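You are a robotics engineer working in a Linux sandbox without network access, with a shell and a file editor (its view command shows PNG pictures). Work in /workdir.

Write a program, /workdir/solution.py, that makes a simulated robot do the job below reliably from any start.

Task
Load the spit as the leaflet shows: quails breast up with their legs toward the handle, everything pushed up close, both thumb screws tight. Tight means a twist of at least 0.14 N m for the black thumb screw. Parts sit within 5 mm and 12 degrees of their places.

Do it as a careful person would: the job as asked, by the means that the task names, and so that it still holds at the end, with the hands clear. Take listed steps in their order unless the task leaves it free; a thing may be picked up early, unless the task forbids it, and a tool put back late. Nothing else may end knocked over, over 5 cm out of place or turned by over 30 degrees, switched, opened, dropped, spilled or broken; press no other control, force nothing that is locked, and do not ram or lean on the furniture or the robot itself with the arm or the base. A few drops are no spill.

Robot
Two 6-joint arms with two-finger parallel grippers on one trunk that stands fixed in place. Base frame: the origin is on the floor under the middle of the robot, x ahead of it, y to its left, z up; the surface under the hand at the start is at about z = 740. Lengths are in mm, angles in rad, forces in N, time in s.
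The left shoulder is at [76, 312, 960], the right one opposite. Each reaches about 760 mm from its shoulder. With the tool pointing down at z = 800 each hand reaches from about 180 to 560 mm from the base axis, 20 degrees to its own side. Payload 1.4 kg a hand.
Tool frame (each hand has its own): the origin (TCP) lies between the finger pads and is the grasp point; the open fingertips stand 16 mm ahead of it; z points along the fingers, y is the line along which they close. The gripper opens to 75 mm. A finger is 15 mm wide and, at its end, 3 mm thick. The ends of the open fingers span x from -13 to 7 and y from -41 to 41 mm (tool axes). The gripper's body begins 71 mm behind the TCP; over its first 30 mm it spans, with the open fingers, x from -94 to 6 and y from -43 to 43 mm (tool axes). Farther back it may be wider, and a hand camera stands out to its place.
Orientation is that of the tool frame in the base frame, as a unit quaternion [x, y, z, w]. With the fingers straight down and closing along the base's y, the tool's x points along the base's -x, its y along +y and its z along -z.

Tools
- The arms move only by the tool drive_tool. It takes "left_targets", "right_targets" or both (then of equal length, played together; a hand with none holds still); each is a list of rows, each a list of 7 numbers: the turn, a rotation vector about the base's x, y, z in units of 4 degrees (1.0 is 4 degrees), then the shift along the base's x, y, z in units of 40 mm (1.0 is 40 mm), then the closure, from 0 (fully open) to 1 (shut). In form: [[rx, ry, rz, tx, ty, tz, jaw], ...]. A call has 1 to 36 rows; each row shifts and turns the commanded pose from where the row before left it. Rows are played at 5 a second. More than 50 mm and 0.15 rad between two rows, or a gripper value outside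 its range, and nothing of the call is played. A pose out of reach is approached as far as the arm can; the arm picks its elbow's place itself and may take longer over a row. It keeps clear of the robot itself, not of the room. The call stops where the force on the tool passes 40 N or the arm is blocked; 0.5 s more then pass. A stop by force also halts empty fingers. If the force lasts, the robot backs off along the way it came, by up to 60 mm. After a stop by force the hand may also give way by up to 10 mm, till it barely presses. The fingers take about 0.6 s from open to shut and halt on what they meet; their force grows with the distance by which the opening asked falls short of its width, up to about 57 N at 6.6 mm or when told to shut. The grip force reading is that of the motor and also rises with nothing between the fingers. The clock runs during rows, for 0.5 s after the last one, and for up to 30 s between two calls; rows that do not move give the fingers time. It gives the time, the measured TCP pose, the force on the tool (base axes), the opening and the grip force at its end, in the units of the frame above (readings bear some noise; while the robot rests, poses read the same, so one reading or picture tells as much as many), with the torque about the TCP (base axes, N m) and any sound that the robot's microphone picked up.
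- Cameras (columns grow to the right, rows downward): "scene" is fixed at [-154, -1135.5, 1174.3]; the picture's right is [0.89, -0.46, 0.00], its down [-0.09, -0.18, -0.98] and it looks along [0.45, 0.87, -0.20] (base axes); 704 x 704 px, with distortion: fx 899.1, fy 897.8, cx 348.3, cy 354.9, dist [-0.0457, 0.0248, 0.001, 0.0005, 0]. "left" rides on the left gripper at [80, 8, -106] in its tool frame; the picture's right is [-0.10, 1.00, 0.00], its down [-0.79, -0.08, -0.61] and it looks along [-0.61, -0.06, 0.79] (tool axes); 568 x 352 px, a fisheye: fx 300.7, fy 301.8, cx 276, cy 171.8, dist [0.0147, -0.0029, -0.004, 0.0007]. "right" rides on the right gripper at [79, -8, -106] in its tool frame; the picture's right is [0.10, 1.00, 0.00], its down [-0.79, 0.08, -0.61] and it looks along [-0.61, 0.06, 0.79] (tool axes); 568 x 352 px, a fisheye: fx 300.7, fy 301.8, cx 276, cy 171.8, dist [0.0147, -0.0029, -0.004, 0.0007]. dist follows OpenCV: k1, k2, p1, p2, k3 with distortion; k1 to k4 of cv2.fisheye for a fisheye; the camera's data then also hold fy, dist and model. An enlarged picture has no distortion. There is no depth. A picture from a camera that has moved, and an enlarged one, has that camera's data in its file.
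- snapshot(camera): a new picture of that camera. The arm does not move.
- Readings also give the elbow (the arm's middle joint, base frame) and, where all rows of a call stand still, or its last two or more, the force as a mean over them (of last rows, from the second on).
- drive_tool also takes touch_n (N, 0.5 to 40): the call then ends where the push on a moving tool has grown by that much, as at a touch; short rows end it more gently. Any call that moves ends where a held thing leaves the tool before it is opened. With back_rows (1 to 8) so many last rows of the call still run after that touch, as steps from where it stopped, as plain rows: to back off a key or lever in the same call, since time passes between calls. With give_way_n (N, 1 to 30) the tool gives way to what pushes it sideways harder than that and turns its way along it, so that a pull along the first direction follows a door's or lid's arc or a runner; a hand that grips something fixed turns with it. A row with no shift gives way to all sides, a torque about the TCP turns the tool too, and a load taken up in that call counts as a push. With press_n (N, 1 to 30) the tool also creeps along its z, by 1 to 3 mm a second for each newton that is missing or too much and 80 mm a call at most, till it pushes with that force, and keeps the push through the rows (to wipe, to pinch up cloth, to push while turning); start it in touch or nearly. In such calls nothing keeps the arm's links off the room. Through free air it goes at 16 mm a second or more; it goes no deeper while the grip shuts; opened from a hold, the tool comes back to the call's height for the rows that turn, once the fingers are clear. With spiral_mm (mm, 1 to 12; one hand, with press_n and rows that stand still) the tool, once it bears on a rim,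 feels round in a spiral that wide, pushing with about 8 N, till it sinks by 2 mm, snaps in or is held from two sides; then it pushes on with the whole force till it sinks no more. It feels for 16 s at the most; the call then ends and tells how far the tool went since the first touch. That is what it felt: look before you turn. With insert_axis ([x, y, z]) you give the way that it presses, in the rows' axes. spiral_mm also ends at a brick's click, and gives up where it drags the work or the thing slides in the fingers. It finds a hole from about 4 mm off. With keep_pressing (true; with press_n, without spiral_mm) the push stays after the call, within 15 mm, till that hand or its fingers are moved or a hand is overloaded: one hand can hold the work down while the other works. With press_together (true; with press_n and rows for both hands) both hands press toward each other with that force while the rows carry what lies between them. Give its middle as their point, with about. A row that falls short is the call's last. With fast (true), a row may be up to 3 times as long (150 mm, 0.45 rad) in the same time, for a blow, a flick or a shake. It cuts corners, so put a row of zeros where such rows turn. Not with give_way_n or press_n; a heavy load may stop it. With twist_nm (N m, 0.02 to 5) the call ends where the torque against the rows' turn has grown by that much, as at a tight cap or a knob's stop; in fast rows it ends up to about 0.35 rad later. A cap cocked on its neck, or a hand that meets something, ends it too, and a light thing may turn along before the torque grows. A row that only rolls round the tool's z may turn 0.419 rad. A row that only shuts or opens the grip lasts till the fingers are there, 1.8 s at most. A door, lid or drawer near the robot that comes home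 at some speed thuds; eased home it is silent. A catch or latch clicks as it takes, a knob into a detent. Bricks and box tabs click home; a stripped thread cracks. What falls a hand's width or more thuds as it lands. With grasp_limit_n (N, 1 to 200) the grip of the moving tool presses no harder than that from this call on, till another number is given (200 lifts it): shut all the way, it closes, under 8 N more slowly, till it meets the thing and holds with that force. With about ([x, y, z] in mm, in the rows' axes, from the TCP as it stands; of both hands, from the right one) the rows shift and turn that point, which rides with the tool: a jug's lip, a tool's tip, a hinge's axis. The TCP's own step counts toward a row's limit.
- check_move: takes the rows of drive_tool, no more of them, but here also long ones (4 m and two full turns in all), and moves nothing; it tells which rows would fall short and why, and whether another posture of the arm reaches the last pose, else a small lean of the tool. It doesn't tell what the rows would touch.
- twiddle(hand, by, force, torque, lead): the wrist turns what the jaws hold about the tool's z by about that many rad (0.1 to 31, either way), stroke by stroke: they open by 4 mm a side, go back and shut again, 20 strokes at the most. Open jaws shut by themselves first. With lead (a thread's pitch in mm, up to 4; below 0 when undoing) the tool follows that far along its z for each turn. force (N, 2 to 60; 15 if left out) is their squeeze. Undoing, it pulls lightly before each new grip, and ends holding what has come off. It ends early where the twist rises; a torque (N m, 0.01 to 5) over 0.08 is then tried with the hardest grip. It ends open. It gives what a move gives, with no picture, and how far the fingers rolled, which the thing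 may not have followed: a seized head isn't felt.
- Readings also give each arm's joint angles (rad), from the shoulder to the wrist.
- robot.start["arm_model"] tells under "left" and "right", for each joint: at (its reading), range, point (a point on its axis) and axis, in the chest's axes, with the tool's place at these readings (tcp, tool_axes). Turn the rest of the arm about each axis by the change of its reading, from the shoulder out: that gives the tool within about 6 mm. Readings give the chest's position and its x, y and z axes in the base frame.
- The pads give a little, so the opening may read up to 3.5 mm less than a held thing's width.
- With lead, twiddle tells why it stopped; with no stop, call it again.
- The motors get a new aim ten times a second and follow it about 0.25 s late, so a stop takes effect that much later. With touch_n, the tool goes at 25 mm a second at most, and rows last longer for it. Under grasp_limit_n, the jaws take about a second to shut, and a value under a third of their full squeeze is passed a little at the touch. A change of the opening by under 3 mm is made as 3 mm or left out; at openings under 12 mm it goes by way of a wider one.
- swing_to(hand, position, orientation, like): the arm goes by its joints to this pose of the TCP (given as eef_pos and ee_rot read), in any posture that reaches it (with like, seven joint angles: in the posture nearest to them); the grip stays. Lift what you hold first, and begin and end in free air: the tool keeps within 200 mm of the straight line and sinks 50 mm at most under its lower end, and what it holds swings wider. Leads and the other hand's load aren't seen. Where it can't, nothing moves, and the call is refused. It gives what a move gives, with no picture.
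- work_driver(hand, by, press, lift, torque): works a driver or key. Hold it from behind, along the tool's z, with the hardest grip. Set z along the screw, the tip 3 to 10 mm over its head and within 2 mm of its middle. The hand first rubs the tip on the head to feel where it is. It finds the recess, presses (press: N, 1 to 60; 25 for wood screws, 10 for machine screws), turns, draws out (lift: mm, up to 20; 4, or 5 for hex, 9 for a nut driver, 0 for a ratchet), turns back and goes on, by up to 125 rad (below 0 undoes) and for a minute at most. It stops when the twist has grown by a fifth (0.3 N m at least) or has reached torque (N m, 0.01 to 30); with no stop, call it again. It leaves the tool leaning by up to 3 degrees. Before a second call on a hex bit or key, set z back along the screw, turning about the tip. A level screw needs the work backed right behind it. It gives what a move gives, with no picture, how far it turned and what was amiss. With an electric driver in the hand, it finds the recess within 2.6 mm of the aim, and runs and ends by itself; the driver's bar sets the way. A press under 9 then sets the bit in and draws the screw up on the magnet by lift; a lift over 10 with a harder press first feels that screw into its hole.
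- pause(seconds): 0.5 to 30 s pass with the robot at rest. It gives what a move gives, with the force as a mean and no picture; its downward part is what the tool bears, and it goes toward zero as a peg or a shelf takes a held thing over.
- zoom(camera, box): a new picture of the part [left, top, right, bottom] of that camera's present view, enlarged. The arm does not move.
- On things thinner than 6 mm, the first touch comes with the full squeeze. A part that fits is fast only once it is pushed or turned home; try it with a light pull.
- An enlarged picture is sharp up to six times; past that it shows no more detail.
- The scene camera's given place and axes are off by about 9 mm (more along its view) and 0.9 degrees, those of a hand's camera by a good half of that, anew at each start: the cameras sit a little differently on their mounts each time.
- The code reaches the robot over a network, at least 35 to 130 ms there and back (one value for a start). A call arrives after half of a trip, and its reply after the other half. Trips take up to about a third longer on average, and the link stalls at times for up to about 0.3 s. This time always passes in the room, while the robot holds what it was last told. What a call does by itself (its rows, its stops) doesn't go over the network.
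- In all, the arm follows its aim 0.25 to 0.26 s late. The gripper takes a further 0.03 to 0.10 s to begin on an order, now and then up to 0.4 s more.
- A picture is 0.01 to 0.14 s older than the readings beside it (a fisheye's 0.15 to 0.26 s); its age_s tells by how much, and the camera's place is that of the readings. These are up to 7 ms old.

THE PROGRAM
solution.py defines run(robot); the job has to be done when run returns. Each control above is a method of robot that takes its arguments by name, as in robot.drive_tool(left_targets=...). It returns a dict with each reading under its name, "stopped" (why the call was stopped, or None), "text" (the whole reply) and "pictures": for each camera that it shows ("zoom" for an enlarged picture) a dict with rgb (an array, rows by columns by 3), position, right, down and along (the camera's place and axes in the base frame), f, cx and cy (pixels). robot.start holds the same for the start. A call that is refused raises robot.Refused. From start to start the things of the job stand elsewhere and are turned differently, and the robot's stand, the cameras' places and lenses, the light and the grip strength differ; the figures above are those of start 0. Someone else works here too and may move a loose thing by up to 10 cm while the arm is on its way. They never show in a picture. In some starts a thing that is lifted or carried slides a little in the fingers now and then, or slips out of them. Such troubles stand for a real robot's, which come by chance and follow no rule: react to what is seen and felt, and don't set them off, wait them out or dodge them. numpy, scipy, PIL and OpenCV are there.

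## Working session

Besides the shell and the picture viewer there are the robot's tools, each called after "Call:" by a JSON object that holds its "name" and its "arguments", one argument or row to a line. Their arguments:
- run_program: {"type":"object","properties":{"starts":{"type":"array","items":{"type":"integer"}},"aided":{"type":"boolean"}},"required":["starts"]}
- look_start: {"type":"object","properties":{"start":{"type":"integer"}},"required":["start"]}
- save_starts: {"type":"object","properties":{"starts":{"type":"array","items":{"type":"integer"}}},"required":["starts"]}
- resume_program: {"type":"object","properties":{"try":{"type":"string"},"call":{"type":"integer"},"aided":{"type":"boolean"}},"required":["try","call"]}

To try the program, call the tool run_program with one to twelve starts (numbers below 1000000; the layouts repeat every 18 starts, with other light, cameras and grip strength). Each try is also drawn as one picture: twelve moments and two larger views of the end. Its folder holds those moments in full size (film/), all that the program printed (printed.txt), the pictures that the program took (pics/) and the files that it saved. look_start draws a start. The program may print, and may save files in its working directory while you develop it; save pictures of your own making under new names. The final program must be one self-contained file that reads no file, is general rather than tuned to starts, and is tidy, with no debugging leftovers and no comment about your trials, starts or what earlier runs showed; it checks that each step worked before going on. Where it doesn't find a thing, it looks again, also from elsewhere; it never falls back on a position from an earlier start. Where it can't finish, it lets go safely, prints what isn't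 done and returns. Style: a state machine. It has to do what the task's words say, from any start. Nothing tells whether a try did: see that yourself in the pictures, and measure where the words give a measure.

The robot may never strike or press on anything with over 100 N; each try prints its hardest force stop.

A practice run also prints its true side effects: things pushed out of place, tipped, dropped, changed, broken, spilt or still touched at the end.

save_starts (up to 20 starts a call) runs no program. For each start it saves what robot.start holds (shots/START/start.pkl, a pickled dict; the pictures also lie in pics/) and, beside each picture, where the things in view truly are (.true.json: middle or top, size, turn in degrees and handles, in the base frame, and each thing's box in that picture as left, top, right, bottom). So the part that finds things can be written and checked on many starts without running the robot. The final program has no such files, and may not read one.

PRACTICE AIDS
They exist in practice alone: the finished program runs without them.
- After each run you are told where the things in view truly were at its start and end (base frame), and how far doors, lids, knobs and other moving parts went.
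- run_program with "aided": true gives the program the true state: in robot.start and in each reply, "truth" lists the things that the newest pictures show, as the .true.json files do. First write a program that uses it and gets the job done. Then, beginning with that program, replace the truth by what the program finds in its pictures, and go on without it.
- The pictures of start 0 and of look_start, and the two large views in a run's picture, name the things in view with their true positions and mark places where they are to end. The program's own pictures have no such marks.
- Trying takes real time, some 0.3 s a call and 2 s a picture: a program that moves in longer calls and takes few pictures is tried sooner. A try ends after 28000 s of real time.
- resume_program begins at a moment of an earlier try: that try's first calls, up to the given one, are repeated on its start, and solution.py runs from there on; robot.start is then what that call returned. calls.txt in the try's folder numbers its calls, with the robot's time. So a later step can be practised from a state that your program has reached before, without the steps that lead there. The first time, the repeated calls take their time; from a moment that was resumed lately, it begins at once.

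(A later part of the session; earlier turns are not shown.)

```bash
cd /workdir && cat src/e_fit.py src/f_world.py src/g_parts.py
```

```text
# ---------------------------------------------------------------------------
# Fitting shapes to the edges in pictures
# ---------------------------------------------------------------------------
def sample(image, pixels):
    flat = np.asarray(pixels, np.float32).reshape(-1, pixels.shape[-2], 2)
    return cv2.remap(image, flat, None, cv2.INTER_LINEAR, borderMode=cv2.BORDER_REPLICATE).reshape(
        pixels.shape[:-1] + image.shape[2:])


def edges_in_view(shape, T, view):
    """The visible edge points: places, pixels and the edges' normals in the picture."""
    points, tangents = shape.outline(apply(inverse(T), view.eye))
    points = apply(T, points)
    pixels = view.project(points)
    along = view.project(points + 0.5 * tangents @ T[:3, :3].T) - pixels
    keep = view.shows(pixels, 4) & (norm(along) > 0.12 * view.scale(T[:3, 3]))
    for thing in view.screens:
        keep[keep] = ~thing.hides(points[keep], view.eye)
    return points[keep], pixels[keep], unit(along[keep])[:, ::-1] * [1, -1]


def edge_offsets(view, pixels, normals, span):
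    """For each pixel, how far along its normal the likeliest edge lies, and how clear that edge is."""
    blur = max(0.9, span / 7)
    steps = np.arange(-np.ceil(span / blur * 1.5), np.ceil(span / blur * 1.5) + 1) * blur / 1.5
    slopes = sample(view.slopes(blur), pixels[:, None] + steps[:, None] * normals[:, None]).reshape(
        len(pixels), len(steps), 2, 3)
    across = norm(np.einsum("nskc,nk->nsc", slopes, normals))
    aslant = norm(np.einsum("nskc,nk->nsc", slopes, normals[:, ::-1] * [1, -1]))
    strength = np.maximum(across - 1.5 * aslant, 0)
    before, here, after = across[:, :-2], across[:, 1:-1], across[:, 2:]
    clear = (strength ** 2 / (strength ** 2 + FAINT_EDGE ** 2))[:, 1:-1] * ((here > before) & (here >= after))
    best = (clear * (strength[:, 1:-1] + 1e-6) ** 0.25 * np.exp(-(steps[1:-1] / span) ** 2 * 1.5)).argmax(1)
    before, here, after, clear = (a[np.arange(len(best)), best] for a in (before, here, after, clear))
    finer = np.clip((after - before) / np.maximum(4 * here - 2 * before - 2 * after, 1e-9), -0.5, 0.5)
    return steps[best + 1] + finer * blur / 1.5, clear


FAINT_EDGE = 0.012


def fit(shape, T, views, spread, spans=(3, 2.5, 1.8, 1.2, 0.8), view_slack=0.9):
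    """Pose near T at which the shape's edges match the views, and the share of its edges that were found.

    spread is how far the pose may stray: turns about and shifts along the shape's axes."""
    first = T
    shifts = np.zeros((len(views), 2))
    found = 0.0
    for span in spans:
        size = 6 + shifts.size
        weights = np.r_[np.asarray(spread, float) ** -2, np.full(shifts.size, view_slack ** -2)]
        matrix = np.diag(weights)
        slope = -weights * np.r_[difference(inverse(first) @ T, np.eye(4)), shifts.ravel()]
        lines = []
        for i, view in enumerate(views):
            points, pixels, normals = edges_in_view(shape, T, view)
            if len(points) < 8:
                continue
            scale = view.scale(T[:3, 3])
            offsets, clear = edge_offsets(view, pixels + shifts[i] * scale, normals, max(span * scale, 2.0))
            moved = np.stack([((view.project(points + axis) - pixels) * normals).sum(1) for axis in T[:3, :3].T], 1)
            rows = np.zeros((len(points), size))
            rows[:, :3], rows[:, 3:6] = np.cross(apply(inverse(T), points), moved) / scale, moved / scale
            rows[:, 6 + 2 * i:8 + 2 * i] = normals
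            lines.append(np.c_[rows, offsets / scale, clear, np.full(len(points), max(0.35 * span, 0.8 / scale))])
        if not lines:
            return T, 0.0
        lines = np.concatenate(lines)
        rows, offsets, clear, noise = lines[:, :size], *lines[:, size:].T
        step = np.zeros(size)
        for _ in range(4):
            agree = clear / (1 + ((offsets - rows @ step) / noise) ** 2) ** 2
            weighted = rows.T * agree / (3 * noise) ** 2
            step = np.linalg.solve(matrix + weighted @ rows, slope + weighted @ offsets)
        T = T @ pose(turn(step[:3]), step[3:6])
        shifts += step[6:].reshape(-1, 2)
        found = np.mean(clear * (np.abs(offsets - rows @ step) < 1.5 * noise))
    return T, found


def edge_maps(view, shrink):
    """For eight edge directions, how near each pixel of the shrunk picture is to such an edge, less the clutter."""
    if shrink not in view.maps:
        slopes = view.slopes(0.8 * shrink)[::shrink, ::shrink].reshape(*view.blind[::shrink, ::shrink].shape, 2, 3)
        channel = (slopes ** 2).sum(2).argmax(2)
        slope = np.take_along_axis(slopes, channel[..., None, None], 3)[..., 0]
        strength, way = norm(slope), unit(slope)
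        grid = np.stack(np.meshgrid(*map(np.arange, strength.shape[::-1])), -1)
        crest = (strength >= sample(strength, grid + way)) & (strength >= sample(strength, grid - way))
        faint = max(FAINT_EDGE * 1.3, 3.5 * np.median(strength))
        clear = (crest & ~view.blind[::shrink, ::shrink]) * strength ** 2 / (strength ** 2 + faint ** 2)
        maps = []
        for angle in np.arange(8) * np.pi / 8:
            near = (clear * np.abs(way @ [np.cos(angle), np.sin(angle)]) ** 14).astype(np.float32)
            near = cv2.GaussianBlur(cv2.dilate(near, np.ones((3, 3), np.uint8)), (0, 0), 0.8)
            maps.append(np.pad(near - 0.7 * cv2.blur(near, (31, 31)), 1))
        view.maps[shrink] = np.array(maps)
    return view.maps[shrink]


def grid(reach, step=2.0):
    """Shifts that fill a box with the given half sizes."""
    axes = [np.arange(-(r // step), r // step + 1) * step for r in reach]
    return np.stack(np.meshgrid(*axes), -1).reshape(-1, 3)


def match(shape, T, shifts, views):
    """How well the shape's edges match the views at T, for each of the shifts."""
    total, weight = np.zeros(len(shifts)), 1e-9
    for view in views:
        _, pixels, normals = edges_in_view(shape, T, view)
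        if len(pixels) < 8:
            continue
        every = len(pixels) // 90 + 1
        shrink = max(1, int(view.scale(T[:3, 3]) / 1.2))
        maps = edge_maps(view, shrink)
        moves = np.rint((view.project(T[:3, 3] + shifts) - view.project(T[:3, 3])) / shrink).clip(-999, 999).astype(int)
        _, first, back = np.unique(moves @ [1, 2048], return_index=True, return_inverse=True)
        spots = np.rint(pixels[::every] / shrink).astype(int) + 1
        bins = np.rint(np.arctan2(normals[::every, 1], normals[::every, 0]) * 8 / np.pi).astype(int) % 8
        scores = maps[bins[:, None], (spots[:, 1:] + moves[first, 1]).clip(0, maps.shape[1] - 1),
                      (spots[:, :1] + moves[first, 0]).clip(0, maps.shape[2] - 1)]
        total += scores.mean(0)[back] * len(pixels)
        weight += len(pixels)
    return total / weight


def search(shape, guesses, shifts, views, spread, best_of=3, **options):
    """The best fit among the guesses, each tried with all the shifts."""
    tried = []
    for T in guesses:
        scores = match(shape, T, shifts, views) - 0.001 * norm(shifts)
        tried.append((scores.max(), shifted(T, shifts[scores.argmax()])))
    tried.sort(key=lambda entry: -entry[0])
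    return max((fit(shape, T, views, spread, **options) for _, T in tried[:best_of]), key=lambda result: result[1])

# ---------------------------------------------------------------------------
# The room as far as it is known, and moves that keep clear of it
# ---------------------------------------------------------------------------
class Thing:
    def __init__(self, name, shape, T):
        self.name, self.shape = name, shape
        self.put(T)

    def put(self, T):
        self.T = T
        corners = apply(T, self.shape.corners)
        self.low, self.high = corners.min(0), corners.max(0)

    @property
    def place(self):
        return self.T[:3, 3]

    def hides(self, points, eye, grow=-0.3):
        into = inverse(self.T)
        return self.shape.hides(apply(into, points), apply(into, eye), grow)

    def gap(self, other, enough):
        if (self.low > other.high + enough).any() or (other.low > self.high + enough).any():
            return enough
        T = inverse(self.T) @ other.T
        return min(self.shape.clearance(apply(T, other.shape.hull), enough),
                   other.shape.clearance(apply(inverse(T), self.shape.hull), enough))


def hand_at(T, opening):
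    return [Thing("finger", FINGERS[side], T @ pose(None, EY * side * opening / 2)) for side in (1, -1)] + [
        Thing("palm", PALM, T)]


PARKED = np.array([-0.95, -0.1, 1.85, 1.3, 1.57, -0.5])
READY = np.array([-0.1, -0.05, 1.75, 1.2, 1.57, 0.0])
ROOMY = 14.0


class World:
    def __init__(self):
        self.things = [Thing("robot", ROBOT_BASE, np.eye(4))]
        self.table = 740.0

    def named(self, *names):
        return [thing for thing in self.things if thing.name in names]

    def gap(self, pieces, skip=(), enough=ROOMY):
        """The least distance from the pieces to the things that are not skipped."""
        least = enough
        for thing in self.things:
            if thing not in skip:
                for piece in pieces:
                    least = min(least, piece.gap(thing, max(least, 0.0)))
        return least

    def arm_gap(self, arm, q, enough=ROOMY):
        """The room round a hand and its load; height above the table counts for less, as things may be moved on it."""
        T = arm.tool_at(q)
        pieces = hand_at(T, arm.width)
        if arm.held:
            pieces.append(Thing(arm.held.name, arm.held.shape, T @ inverse(arm.grasp)))
        return self.gap(pieces, (arm.held,), min(enough, 0.35 * (min(piece.low[2] for piece in pieces) - self.table)))

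    def route(self, arm, goal):
        """Joint postures that lead to the goal with room to spare."""
        ends = [arm.q, goal]
        stops = ends + [READY]
        for q in ends:
            T = arm.tool_at(q)
            inward = unit((shoulder(arm.side) - T[:3, 3]) * [1, 1, 0])
            for shift in (-50 * T[:3, 2], 50 * EZ + 15 * inward, 120 * EZ + 50 * inward, 30 * EZ + 90 * inward):
                stops.append(arm.reach(shifted(T, shift)))
        stops = [q for q in stops if q is not None]
        room = [min(ROOMY, self.arm_gap(arm, q)) for q in stops]
        usable = [k for k in range(2, len(stops)) if room[k] > min(room[:2]) - 1]

        def length(a, b):
            return norm((stops[a] - stops[b]) * [500, 500, 400, 250, 200, 110])

        @functools.cache
        def clear(a, b):
            way = length(a, b)
            for share in np.linspace(0, 1, int(way / 22) + 3)[1:-1]:
                needed = min(ROOMY, room[a] + 0.08 * way * share, room[b] + 0.08 * way * (1 - share)) - 1
                if self.arm_gap(arm, stops[a] + (stops[b] - stops[a]) * share) < needed:
                    return False
            return True

        ways = [(0, *via, 1) for count in range(4) for via in itertools.permutations(usable, count)]
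        for way in sorted(ways, key=lambda way: sum(60 + length(a, b) for a, b in zip(way, way[1:]))):
            if all(clear(a, b) for a, b in zip(way, way[1:])):
                return [stops[k] for k in way]
        raise Trouble("no clear way for the %s arm" % arm.name)

    def travel(self, arm, goal):
        for _ in range(3):
            stops = self.route(arm, goal)
            arm.follow([q for a, b in zip(stops, stops[1:]) for q in arm.joint_path(b, start=a)])
            if arm.in_step:
                return
            arm.regain_aim()
        raise Trouble("the %s arm does not get to where it is sent" % arm.name)

    def hidden(self, point, eye, target):
        near = point + 22 * unit(eye - point)
        return any(thing.hides(near[None], eye, 3)[0] for thing in self.things if thing not in target)

    def screen(self, views, point, radius, target=()):
        """Tells the views which things may hide part of what lies round a point."""
        for view in views:
            line = np.linspace(point, view.eye, 12)
            view.screens = [thing for thing in self.things if thing not in target and
                            ((line > thing.low - radius) & (line < thing.high + radius)).all(1).any()]
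        return views

    def viewpoint(self, arm, point, target=(), unlike=(), distance=190.0):
        """A posture in which the hand's camera sees a point, from another side than along the lines in unlike."""
        options = []
        for roll, tilt, toward, far in itertools.product(np.arange(-2.4, 2.5, 0.4), (0.0, 0.3, 0.6),
                                                         np.arange(6) * np.pi / 3, (1.0, 1.35, 1.8)):
            if tilt == 0 and toward > 0:
                continue
            R = turn(tilt * np.array([np.cos(toward), np.sin(toward), 0])) @ turn(roll * EZ) @ np.diag([-1.0, 1, -1])
            line = R @ arm.mount[:3, :3] @ unit([0, -0.27, 1])
            eye = point - line * distance * far
            q = arm.reach(pose(R, eye - R @ arm.mount[:3, 3]), 0.1)
            if q is not None:
                alike = max([line @ other for other in unlike], default=0)
                options.append((0.25 * norm(q - arm.q) + 1.2 * far + 6 * max(alike - 0.7, 0) + max(line[2] + 0.75, 0) * 4,
                                q, eye))
        for _, q, eye in sorted(options, key=lambda option: option[0]):
            if self.arm_gap(arm, q, 20) >= 20 and not self.hidden(point, eye, target):
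                return q
        raise Trouble("the %s hand finds no place to look from" % arm.name)

    def look(self, arm, point, size, count, target=(), views=()):
        """Enlarged views of a point from several sides."""
        views = list(views)
        for _ in range(count):
            self.travel(arm, self.viewpoint(arm, point, target, [unit(point - view.eye) for view in views]))
            views.append(arm.zoom(point, size))
        return views


# ---------------------------------------------------------------------------
# The parts and the ways to hold them
# ---------------------------------------------------------------------------
Grip = collections.namedtuple("Grip", "T width cost spare way", defaults=(18.0, 30.0))
Grip.__doc__ = """The tool's pose T; spare: how much wider the fingers open; way: the length of the straight approach."""
Hold = collections.namedtuple("Hold", "middle axis round width cost")
Hold.__doc__ = """A place to grip: the fingers close along the axis, or across it where the place is round."""
Kind = collections.namedtuple("Kind", "shape rest half squeeze sure alike holds mounts")
Kind.__doc__ = """rest: its height when lying; half: half its length on the rod; sure: share of edges that tells it is
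there; alike: turns that leave it the same; mounts: the grips for putting it on the spit."""
UNTURNED, HALF_TURN = np.eye(4), pose(turn(np.pi * EZ))
QUARTER_ROLLS = [pose(turn(k * np.pi / 2 * EX)) for k in range(4)]
SCREW_REACH, BOSS_TOP = 34.0, 21.0


def grip(closing, approach, depth, width, cost=0.0, through=(0, 0, 0)):
    """The fingertips end depth mm past the point through."""
    R = axes_from(closing, approach)
    return Grip(pose(R, through + (depth - 16) * R[:, 2]), width, cost)


def corner_grips(width):
    """The fingers close along the rod, above it and on the robot's side of it, clear of the rod and the tines."""
    found = []
    for tilt in (0.3, 0.42, 0.54, 0.66, 0.76, 0.9, 1.05):
        approach = np.array([0, np.sin(tilt), -np.cos(tilt)])
        depth = max(5.2 * (np.sin(tilt) + np.cos(tilt)) + 0.5, 10.5 * np.sin(tilt) + 2.3)
        found.append(grip(-EX, approach, -depth, width, abs(tilt - 0.5), 2 * np.cross(-EX, approach)))
    return found


def side_grips(width, depth, rolls, through):
    """The fingers close across the rod; way -1 has the camera on the stand's side."""
    return [grip(turn(roll * EX) @ EY * -way, turn(roll * EX) @ turn(lean * EY) @ -EZ, depth, width,
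                 min(roll, 0.8) + abs(lean) + 0.1 * way, through)
            for way in (1, -1) for roll in rolls for lean in (0.0, 0.3, -0.3, 0.6)]


def fingertips(face):
    """Shut fingers that push on a face of a part with their tips."""
    return [option._replace(T=turned(shifted(option.T, (face + 3.2) * EX), -0.22 * option.T[:3, 0],
                                     apply(option.T, (0, 0, 16)) + (face + 3.2) * EX), spare=0)
            for option in corner_grips(0)]


def knob_grip(tilt):
    """In the screw's frame: the fingers hold the knob and lean by tilt from the screw's axis."""
    return grip(-EY, np.cos(tilt) * EX - np.sin(tilt) * EZ, 5, 24.5, 0.5 * tilt)


def standing(knob, azimuth):
    """Pose of an upright screw whose knob grips point toward the azimuth."""
    back = -np.array([np.cos(azimuth), np.sin(azimuth), 0.0])
    return pose(np.c_[-EZ, np.cross(back, -EZ), back], knob)


@functools.cache
def kind_of(name):
    middle, flips = (0, 0, 0), (UNTURNED, HALF_TURN)
    if name == "bearing":
        return Kind(BEARING, 15.0, 12, 30, 0.45, [a @ b for a in QUARTER_ROLLS for b in flips],
                    [Hold(middle, EX, False, 24, 0), Hold(middle, EX, True, 30, 0.3)], corner_grips(24))
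    if name == "end fork":
        return Kind(END_FORK, 11.0, 11, 40, 0.45, [UNTURNED],
                    [Hold(middle, EY, False, 28, 0), Hold(middle, EX, False, 22, 0.2), Hold((0, 0, 17), EZ, True, 14, 0.8),
                     Hold((21, 0, 0), EY, False, 24, 1.2)], corner_grips(22))
    if name == "double fork":
        return Kind(DOUBLE_FORK, 11.0, 7, 40, 0.45, [a @ b for a in QUARTER_ROLLS[::2] for b in flips],
                    [Hold(middle, EY, False, 28, 0), Hold(middle, EX, False, 14, 0.2)] +
                    [Hold((x, 0, 0), EY, False, 24, 1.2) for x in (-19, 19)], corner_grips(14))
    if name == "handle":
        return Kind(HANDLE, 13.3, 50, 50, 0.35, QUARTER_ROLLS,
                    [Hold((x, 0, 0), EX, True, 27, abs(x) / 35) for x in (0, -20, 20, -38, 38)],
                    side_grips(27, 7, (0.0, np.pi / 2), (8, 0, 0)))
    if name == "quail":
        return Kind(QUAIL, 21.5, 47, 16, 0.38, [UNTURNED], [Hold((-6, 0, 1), EY, False, 54, 0)],
                    side_grips(56, 13, (0.0, 0.2, 0.35), (-4, 0, 4)) + side_grips(56, 13, (0.55, 0.7, 0.85), (4, 0, 4)))
    return Kind(SCREW, 12.3, 0, 40, 0.45, [pose(turn(k * np.pi / 6 * EX)) for k in range(12)],
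                [Hold(middle, EX, True, 24.5, 0), Hold(middle, EX, False, 14, 0.8), Hold((18, 0, 0), EX, True, 11, 0.8)],
                [knob_grip(tilt) for tilt in (0.3, 0.55, 0.8, 0.95, 1.1)])


def view_size(thing):
    return 45 + (thing.shape.high - thing.shape.low).max()


def locate(name, guesses, shifts, views, spread):
    """The pose of a part near one of the guesses, and the share of its edges that were found."""
    spans = (5, 4, 3, 2.5, 2, 1.5, 1.2) if name == "quail" else (3, 2.5, 1.8, 1.2, 0.8)
    return search(kind_of(name).shape, guesses, shifts, views, spread, spans=spans,
                  view_slack=0.9 if len(views) > 1 else 0.05)


def swung(T, axis, angles, about=None):
    return [turned(T, angle * axis, T[:3, 3] if about is None else about) for angle in angles]


def backed(T, distance):
    return shifted(T, -distance * T[:3, 2])
```

```bash
cd /workdir && cat src/h_plans.py src/i_hands.py
```

```text
# ---------------------------------------------------------------------------
# Choosing grips
# ---------------------------------------------------------------------------
Mount = collections.namedtuple("Mount", "arm grip flip")
Mount.__doc__ = """A grip in the part's frame with which an arm can put it on the spit, turned by flip."""
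Take = collections.namedtuple("Take", "cost arm grip astride")
Take.__doc__ = """A grip for moving a part; astride: the rod then runs between the fingers."""
LONG_WAY = 100.0


def grip_cost(world, arm, T, option, skip):
    """How awkward a grip on a thing at T is; infinite if it cannot be done."""
    tool = T @ option.T
    q = arm.reach(tool, 0.08)
    if q is None or tool[2, 2] > -0.4 or arm.reach(backed(tool, option.way), 0.08) is None:
        return np.inf
    opening = min(option.width + option.spare, FULL_OPENING)
    pieces = hand_at(tool, opening)
    low = min(piece.low[2] for piece in pieces) - world.table
    gap = world.gap(pieces + hand_at(tool, option.width)[:2], skip, 10.0) if low > 1.8 else low
    if gap > 2.0 and option.way < LONG_WAY:
        gap = world.gap([Thing("between the fingers", FINGERS[1], tool)], skip, gap)
    for distance in np.arange(option.way, 0, -15):
        gap = world.gap(hand_at(backed(tool, distance), opening), skip, gap) if gap > 2.0 else gap
    if gap <= 2.0:
        return np.inf
    return (option.cost + 0.15 * norm(q - READY) + 0.2 * (10 - gap) + 0.1 * max(6 - low, 0)
            + 1.5 * max(0.9 - q[2] + ELBOW_BEND, 0))


def best_mount(world, thing, T, mounts):
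    """The cheapest of the mounts by which the thing can be taken at T, after its cost."""
    options = [(grip_cost(world, mount.arm, T, mount.grip, (thing,)), mount) for mount in mounts]
    return min(options, key=lambda option: option[0], default=(np.inf, None))


def fitted_grip(world, thing, hold, R, cost):
    """The deepest grip with the tool's axes R whose pads both bear on the hold, or None."""
    middle = apply(thing.T, hold.middle)
    x, y, z = ((apply(thing.T, thing.shape.points) - middle) @ R).T
    for depth in (9, 6.5, 4, 2, 0, -2, -4, -6):
        back = np.interp(depth - z, (0, 27, 49, 60), (-7, -34, -67, -96))
        swept = y[(z < depth + 1.5) & (x < 6.5) & (x > back - 2)]
        borne = y[(z < depth - 2.5) & (x < 3.5) & (x > back + 1)]
        if not len(borne) or min(borne.max(), -borne.min()) < (0.47 if hold.round else 0.4) * hold.width:
            return None
        width, spare = np.ptp(swept), 11.0
        tool = pose(R, middle + R @ (-2, (swept.max() + swept.min()) / 2, depth - 16))
        if width < min(hold.width + 16, FULL_OPENING - spare) and \
                min(piece.low[2] for piece in hand_at(tool, width + spare)[:2]) > world.table + 2.5:
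            return Grip(inverse(thing.T) @ tool, width, cost + 0.06 * max(4 - depth, 0), spare)
    return None


def ways_to_take(world, arms, thing, across=None):
    """Yields grips for moving a part, good ones first. With across, the fingers close across the rod, astride of it."""
    yaw = np.arctan2(thing.T[1, 1], thing.T[0, 1]) if across is None else np.arctan2(across[1], across[0])
    headings = np.arange(0, 2 * np.pi, np.pi / 12 if across is None else np.pi) + yaw - np.pi / 2
    options = []
    for heading, roll, tilt in itertools.product(headings, np.arange(-8, 9, 2 if across is None else 1) * 0.09,
                                                 np.arange(-4, 3) * 0.19):
        R = turn(heading * EZ) @ turn(roll * EX) @ turn(tilt * EY) @ np.diag([-1.0, 1, -1])
        for hold in kind_of(thing.name).holds:
            along = abs(R[:, 1] @ thing.T[:3, :3] @ hold.axis)
            askew = np.arcsin(min(along, 1)) if hold.round else np.arccos(min(along, 1))
            if askew < (0.45 if hold.round or thing.name == "quail" else 0.9):
                options.append((hold.cost + 2.5 * askew + 0.6 * abs(roll) + 0.2 * abs(tilt), len(options), hold, R))
    for cost, _, hold, R in sorted(options):
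        rough = pose(R, apply(thing.T, hold.middle) - 16 * R[:, 2])
        able = [arm for arm in arms if arm.reach(rough, 0.06) is not None]
        option = fitted_grip(world, thing, hold, R, cost) if able else None
        if option and across is not None:
            option = option._replace(way=LONG_WAY)
        for arm in able if option else ():
            total = grip_cost(world, arm, thing.T, option, (thing,))
            if np.isfinite(total):
                yield Take(total, arm, option, across is not None)


def plan_transfer(world, later, takes, thing, mounts):
    """One of the takes and a free place on the table at which the thing can be had by one of the mounts.

    later is the world as it will be by then."""
    kind = kind_of(thing.name)
    handy = (380, 150 * np.mean([mount.arm.side for mount in mounts]))
    spots = sorted(itertools.product(range(260, 631, 35), range(-515, 516, 35)),
                   key=lambda spot: norm(np.subtract(spot, handy)))
    best = (np.inf, None, None)
    for count, (x, y) in enumerate(spots if takes else ()):
        if best[0] < min(take.cost for take in takes) + 1.5 + 0.03 * count:
            break
        for yaw in np.arange(12) * np.pi / 6:
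            T = pose(turn(yaw * EZ), (x, y, world.table + kind.rest))
            if later.gap([Thing("", kind.shape, T)], (thing,), 20.0) < 20:
                continue
            cost = min(best_mount(later, thing, T, mounts)[0], 8.0)
            for take, alike in itertools.product(takes, kind.alike):
                if cost + take.cost + take.grip.cost < best[0]:
                    total = cost + take.cost + grip_cost(world, take.arm, T @ alike, take.grip._replace(way=30), (thing,))
                    best = min(best, (total, take, T @ alike), key=lambda entry: entry[0])
    return best[1:]


# ---------------------------------------------------------------------------
# Handling parts
# ---------------------------------------------------------------------------
class Hands:
    """Taking, checking and putting down parts."""

    def __init__(self, robot):
        self.arms = [Arm(robot, "left", 1), Arm(robot, "right", -1)]
        self.world = World()

    def use(self, arm, opening=None):
        """Gets the other arm out of the way and sets the fingers."""
        for other in self.arms:
            if other is not arm and norm(other.q - PARKED) > 0.2:
                self.world.travel(other, PARKED)
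        if opening is not None and abs(opening - arm.opening) > 1:
            arm.set_fingers(opening, grasp_limit_n=20)

    def nearest_arm(self, point):
        return self.arms[0 if point[1] > 0 else 1]

    def go(self, arm, tool):
        q = arm.reach(tool, 0.04)
        if q is None:
            raise Trouble("the %s arm does not reach where it has to go" % arm.name)
        self.world.travel(arm, q)

    def views_of(self, thing, count, arm=None):
        arm = arm or self.nearest_arm(thing.place)
        self.use(arm, FULL_OPENING)
        views = self.world.look(arm, thing.place, view_size(thing), count, [thing])
        return self.world.screen(views, thing.place, view_size(thing) / 2, [thing])

    def observe(self, thing):
        """Measures a part that lies on the table."""
        views = self.views_of(thing, 3)
        rolls = 0.01 if thing.name == "screw" else 0.2 if thing.name in ("bearing", "handle") else 0.03
        T, found = locate(thing.name, swung(thing.T, EZ, (0, -0.12, 0.12, -0.25, 0.25)), grid([12, 12, 6]), views,
                          (rolls, 0.1 if thing.name == "screw" else 0.03, 0.1, 5, 5, 5))
        if found < kind_of(thing.name).sure:
            raise Missing("the %s is not where it was" % thing.name)
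        thing.put(T)

    def take(self, arm, thing, option):
        """Shuts the fingers on a part, after a last look at it from close by."""
        kind = kind_of(thing.name)
        self.use(arm, min(option.width + option.spare, FULL_OPENING))
        self.go(arm, backed(thing.T @ option.T, 30))
        views = self.world.screen([arm.zoom(thing.place, view_size(thing))], thing.place, 50, [thing])
        T, found = locate(thing.name, swung(thing.T, EZ, (0, -0.08, 0.08)), grid([6, 6, 0], 1.0), views,
                          (0.02, 0.01, 0.05, 1.5, 1.5, 1))
        if found < 0.85 * kind.sure:
            raise Missing("the %s is not where it was" % thing.name)
        goal = T @ option.T
        arm.glide(backed(goal, 12))
        arm.settle(backed(goal, 12), 1.5, 3, goal[:3, 2])
        arm.glide(goal, 5)
        arm.settle(goal, 1.2, 4)
        grasp = inverse(T) @ arm.tool
        arm.set_fingers(0, grasp_limit_n=kind.squeeze)
        if abs(arm.width + 1 - option.width) > 2 + 0.14 * option.width:
            raise Missing("the fingers did not get hold of the %s" % thing.name)
        arm.held, arm.grasp, arm.held_width = thing, grasp, arm.width

    def lift(self, arm, thing, option):
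        self.take(arm, thing, option)
        arm.withdraw(24 * EZ)
        self.check_hold(arm)

    def check_hold(self, arm):
        """Measures how the held part sits in the fingers; returns the view."""
        thing, kind = arm.held, kind_of(arm.held.name)
        view = arm.zoom(arm.held_pose[:3, 3], view_size(thing) + 25)
        tool, soft = arm.tool, thing.name == "quail"
        tips = apply(tool, (0, 0, 8))
        guesses = swung(arm.held_pose, tool[:3, 2], (0, -0.1, 0.1, -0.2, 0.2) if soft else (0,), tips)
        spread = (0.03, 0.04, 0.06, 2, 2, 1.5) if soft else (0.05, 0.05, 0.05, 1.5, 1.5, 1.5)
        T, found = locate(thing.name, guesses, grid([4, 6, 0] if soft else [2, 0, 2], 1.0) @ tool[:3, :3].T, [view], spread)
        if found < kind.sure + 0.1:
            guesses = [T for guess in guesses for T in swung(guess, tool[:3, 1], np.arange(-4, 5) * 0.1, tips)]
            wider = locate(thing.name, guesses, grid([9, 3, 6], 1.5) @ tool[:3, :3].T, [view], spread)
            T, found = wider if wider[1] > found + 0.05 else (T, found)
        if found < 0.6 * kind.sure:
            raise Trouble("the %s does not sit in the fingers as it should" % thing.name)
        arm.grasp = inverse(T) @ tool
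        return view

    def let_go(self, arm, spare=18.0):
        thing = arm.held
        thing.put(arm.held_pose)
        arm.held = None
        arm.set_fingers(min(arm.width + spare, FULL_OPENING))
        arm.withdraw(-35 * arm.tool[:3, 2])

    def put_down(self, arm, T):
        self.go(arm, shifted(T @ arm.grasp, 22 * EZ))
        self.check_hold(arm)
        start = shifted(T @ arm.grasp, 6 * EZ)
        arm.glide(start)
        arm.settle(start, 1.5, 2)
        arm.slide(start, -EZ, 12, 1.0, 4)
        self.let_go(arm)


# ---------------------------------------------------------------------------
# Working along the rod (s: mm from the collar)
# ---------------------------------------------------------------------------
Step = collections.namedtuple("Step", "name seat flip entry")
Step.__doc__ = """entry: how far before its seat a part meets the tines or the quail before it."""
LEAFLET_STEPS = [Step("bearing", 12, UNTURNED, 0), Step("end fork", 35, UNTURNED, 0), Step("quail", 93, UNTURNED, 35),
                 Step("double fork", 147, UNTURNED, 20), Step("quail", 201, UNTURNED, 35),
                 Step("double fork", 255, UNTURNED, 20), Step("quail", 309, UNTURNED, 35),
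                 Step("end fork", 367, HALF_TURN, 20), Step("handle", 428, UNTURNED, 0)]
QUAIL_REAR_WALLS = 29.0


class Loader(Hands):
    """Threading parts onto the rod and pushing them home."""

    def __init__(self, robot):
        super().__init__(robot)
        self.rod, self.length, self.loaded = None, ROD_LENGTH, []

    @property
    def along(self):
        return self.rod.T[:3, 0]

    def slot(self, s, aside=0.0, yaw=0.0):
        return self.rod.T @ pose(turn(yaw * EZ), (s, aside, 0))

    def on_rod(self, T):
        return inverse(self.rod.T) @ T

    def rod_error(self, view, s, covers):
        """How far to the side of its known place a view shows the rod."""
        piece = Shape([[square(max(-s, -110), 4, 4), square(min(self.length - POINT_LENGTH - s, 110), 4, 4)]])
        bare = copy.copy(view)
        bare.screens = [Thing("", Shape([block(thing.shape.low, thing.shape.high)], spacing=50), thing.T)
                        if thing.name == "quail" else thing for thing in covers]
        T, found = search(piece, [self.slot(s)], grid([0, 4, 2], 1.0) @ self.rod.T[:3, :3].T, [bare],
                          (0.01, 0.003, 0.003, 0.01, 1.5, 1.5), spans=(1.5, 1.2, 0.8), view_slack=0.05)
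        return (T[:3, 3] - self.slot(s)[:3, 3]) * (found > 0.45)

    def held_error(self, arm):
        """Checks the hold, and returns where the rod truly is for the arm in this posture."""
        view = self.check_hold(arm)
        s = min(self.on_rod(arm.held_pose)[0, 3], self.length - 30)
        return self.rod_error(view, s, self.loaded + [Thing(arm.held.name, arm.held.shape, arm.held_pose)])

    def stops(self, step):
        """Where a part waits before the point, and where it is safely on the rod."""
        kind = kind_of(step.name)
        lead = -apply(step.flip, kind.shape.corners)[:, 0].min()
        return self.length + lead + 22, max(self.length - 32, step.seat)

    def rod_mounts(self, step):
        kind, mounts = kind_of(step.name), []
        for arm, option in itertools.product(self.arms, kind.mounts):
            if all(arm.reach(backed(self.slot(s) @ option.T, back), 0.1) is not None
                   for s, back in zip(self.stops(step), (0, 25))) and \
                    arm.reach(self.slot(self.stops(step)[1] - 8) @ option.T, 0.1) is not None:
                flips = [step.flip @ alike for alike in kind.alike]
                mounts += [Mount(arm, option._replace(T=inverse(flip) @ option.T), flip) for flip in flips]
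        return mounts

    def thread(self, arm, step, flip):
        """Brings the held part over the rod's point."""
        waiting, safe = self.stops(step)
        mouth = self.length + kind_of(step.name).half
        self.go(arm, self.slot(waiting) @ flip @ arm.grasp)
        for lift in (0, 2.5, -2.5):
            near = self.slot(mouth + 9) @ flip @ arm.grasp
            arm.glide(near)
            arm.settle(near, 1.5, 3, self.along)
            error = self.held_error(arm) + lift * EZ
            start = shifted(self.slot(mouth + 5) @ flip @ arm.grasp, error)
            arm.glide(start, 5)
            arm.settle(start, 1.2, 4, self.along)
            if arm.slide(start, -self.along, 28, 4, 8) > 24:
                start = shifted(self.slot(mouth - 23) @ flip @ arm.grasp, error)
                arm.slide(start, -self.along, mouth - 23 - safe, 6, 16)
                return
        raise Trouble("the %s does not go onto the rod" % step.name)

    def farthest(self, arm, option, s, goal):
        """How far toward the goal an arm can take a grip, given in the rod's frame."""
        while s > goal and all(arm.reach(backed(self.slot(s - 4) @ option, back), 0.09) is not None for back in (0, 25)):
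            s -= 4
        return max(s, goal)

    def best_reach(self, thing, options, s, goal):
        """The arm and the grip that get a part farthest toward the goal, and how far that is."""
        skip, ranked = (thing, self.rod, *self.loaded[-1:]), []
        for arm, option in itertools.product(self.arms, options):
            cost = grip_cost(self.world, arm, self.slot(s), option, skip)
            if np.isfinite(cost):
                end = self.farthest(arm, option.T, s, goal)
                if self.world.gap(hand_at(self.slot(end) @ option.T, max(option.width + 8, 0)), skip, 3.0) > 2:
                    ranked.append((cost + 0.04 * (end - goal) + (end > goal), len(ranked), arm, option, end))
        if not ranked or min(ranked)[4] > max(s - 8, goal):
            raise Trouble("no hand reaches the %s on the rod" % thing.name)
        return min(ranked)[2:]

    def regrip(self, thing, step, flip):
        s = self.on_rod(thing.T)[0, 3]
        arm, option, _ = self.best_reach(thing, kind_of(step.name).mounts, s, step.seat - 6)
        self.take(arm, thing, option._replace(T=inverse(flip) @ option.T))
        return arm

    def centre(self, arm, flip):
        """Sets the held part straight on the rod, where it is."""
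        for _ in range(2):
            error = self.held_error(arm)
            goal = shifted(self.slot(self.on_rod(arm.held_pose)[0, 3]) @ flip @ arm.grasp, error)
            miss = norm(difference(goal, arm.tool) * [45, 45, 45, 1, 1, 1])
            if miss > 1.5:
                arm.glide(goal, 4)
                arm.settle(goal, 1.0, 4, self.along)
            if miss < 5:
                return

    def carry(self, arm, step, flip):
        """Takes the held part along the rod; tells whether this hand can go on to its seat."""
        s = self.on_rod(arm.held_pose)[0, 3]
        end = self.farthest(arm, flip @ arm.grasp, s, step.seat - 4)
        stop = max(end, step.seat + 46)
        if s > stop + 2:
            arm.slide(self.slot(s) @ flip @ arm.grasp, -self.along, s - stop, 6, 30)
            if self.on_rod(arm.held_pose)[0, 3] > stop + 8:
                raise Trouble("the %s sticks on the rod" % step.name)
        return end <= step.seat + (-2 if step.name == "quail" else 6)

    def mate(self, arm, step, flip):
        """Gets tines and quail into each other, feeling for the way to both sides if need be."""
        soft = step.name == "quail"
        partner = self.on_rod(self.loaded[-1].T)
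        ahead = partner[:3, 0] * np.sign(partner[0, 0])
        target = partner[1, 3] + ahead[1] * (44 if soft else QUAIL_REAR_WALLS)
        first = step.seat + step.entry + 6
        way = 22 if soft else first - step.seat - 7
        for offset in (0, 2.2, -2.2, 4.4, -4.4, 0, 6.6, -6.6) if soft else (0, 2, -2, 4, -4):
            aim = self.slot(first, target + offset) if soft else self.slot(first, 0, -np.clip((target + offset) / 42, -0.13, 0.13))
            arm.glide(aim @ flip @ arm.grasp, 6)
            error = self.held_error(arm)
            start = shifted(aim @ flip @ arm.grasp, error)
            arm.settle(start, 0.9, 5, self.along)
            if arm.slide(start, -self.along, way, 3, 8) > way - 4:
                if soft:
                    start = shifted(self.slot(first - way) @ flip @ arm.grasp, error)
                    arm.slide(start, -self.along, first - way - step.seat + 8, 5, 8)
                return self.centre(arm, flip)
        raise Trouble("the tines do not go into the quail")

    def push_home(self, thing, step, flip):
        """Pushes a part along the rod with the tips of the shut fingers until it stops."""
        for _ in range(3):
            s = self.on_rod(thing.T)[0, 3] + 9
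            arm, option, end = self.best_reach(thing, fingertips(kind_of(step.name).half), s, step.seat - 9)
            start = self.slot(s) @ option.T
            self.use(arm, 0)
            self.go(arm, backed(start, 25))
            arm.glide(start, 8)
            arm.settle(start, 1.5, 3, self.along)
            got = arm.slide(start, -self.along, s - end, 6, 18)
            thing.put(self.slot(s - got) @ flip)
            arm.withdraw(7 * self.along)
            arm.withdraw(-25 * arm.tool[:3, 2])
            if got < s - end - 3 or end < step.seat - 4:
                return

    def measure_on_rod(self, thing, reach=8):
        """Looks at a part on the rod and returns its pose in the rod's frame."""
        views, s = self.views_of(thing, 2), self.on_rod(thing.T)[0, 3]
        covers = self.loaded + [thing] * (thing not in self.loaded)
        for view in views:
            view.T = shifted(view.T, -self.rod_error(view, min(s, self.length - 30), covers))
        soft = thing.name == "quail"
        T, found = locate(thing.name, swung(thing.T, EZ, (0, -0.07, 0.07)),
                          grid([reach, 6 * soft, 0], 1.0) @ self.rod.T[:3, :3].T, views,
                          (0.08, 0.02, 0.07, 4, 3 if soft else 0.5, 1.5 if soft else 0.5))
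        if found < 0.8 * kind_of(thing.name).sure:
            raise Missing("the %s is not seen on the rod" % thing.name)
        thing.put(T)
        return self.on_rod(T)
```

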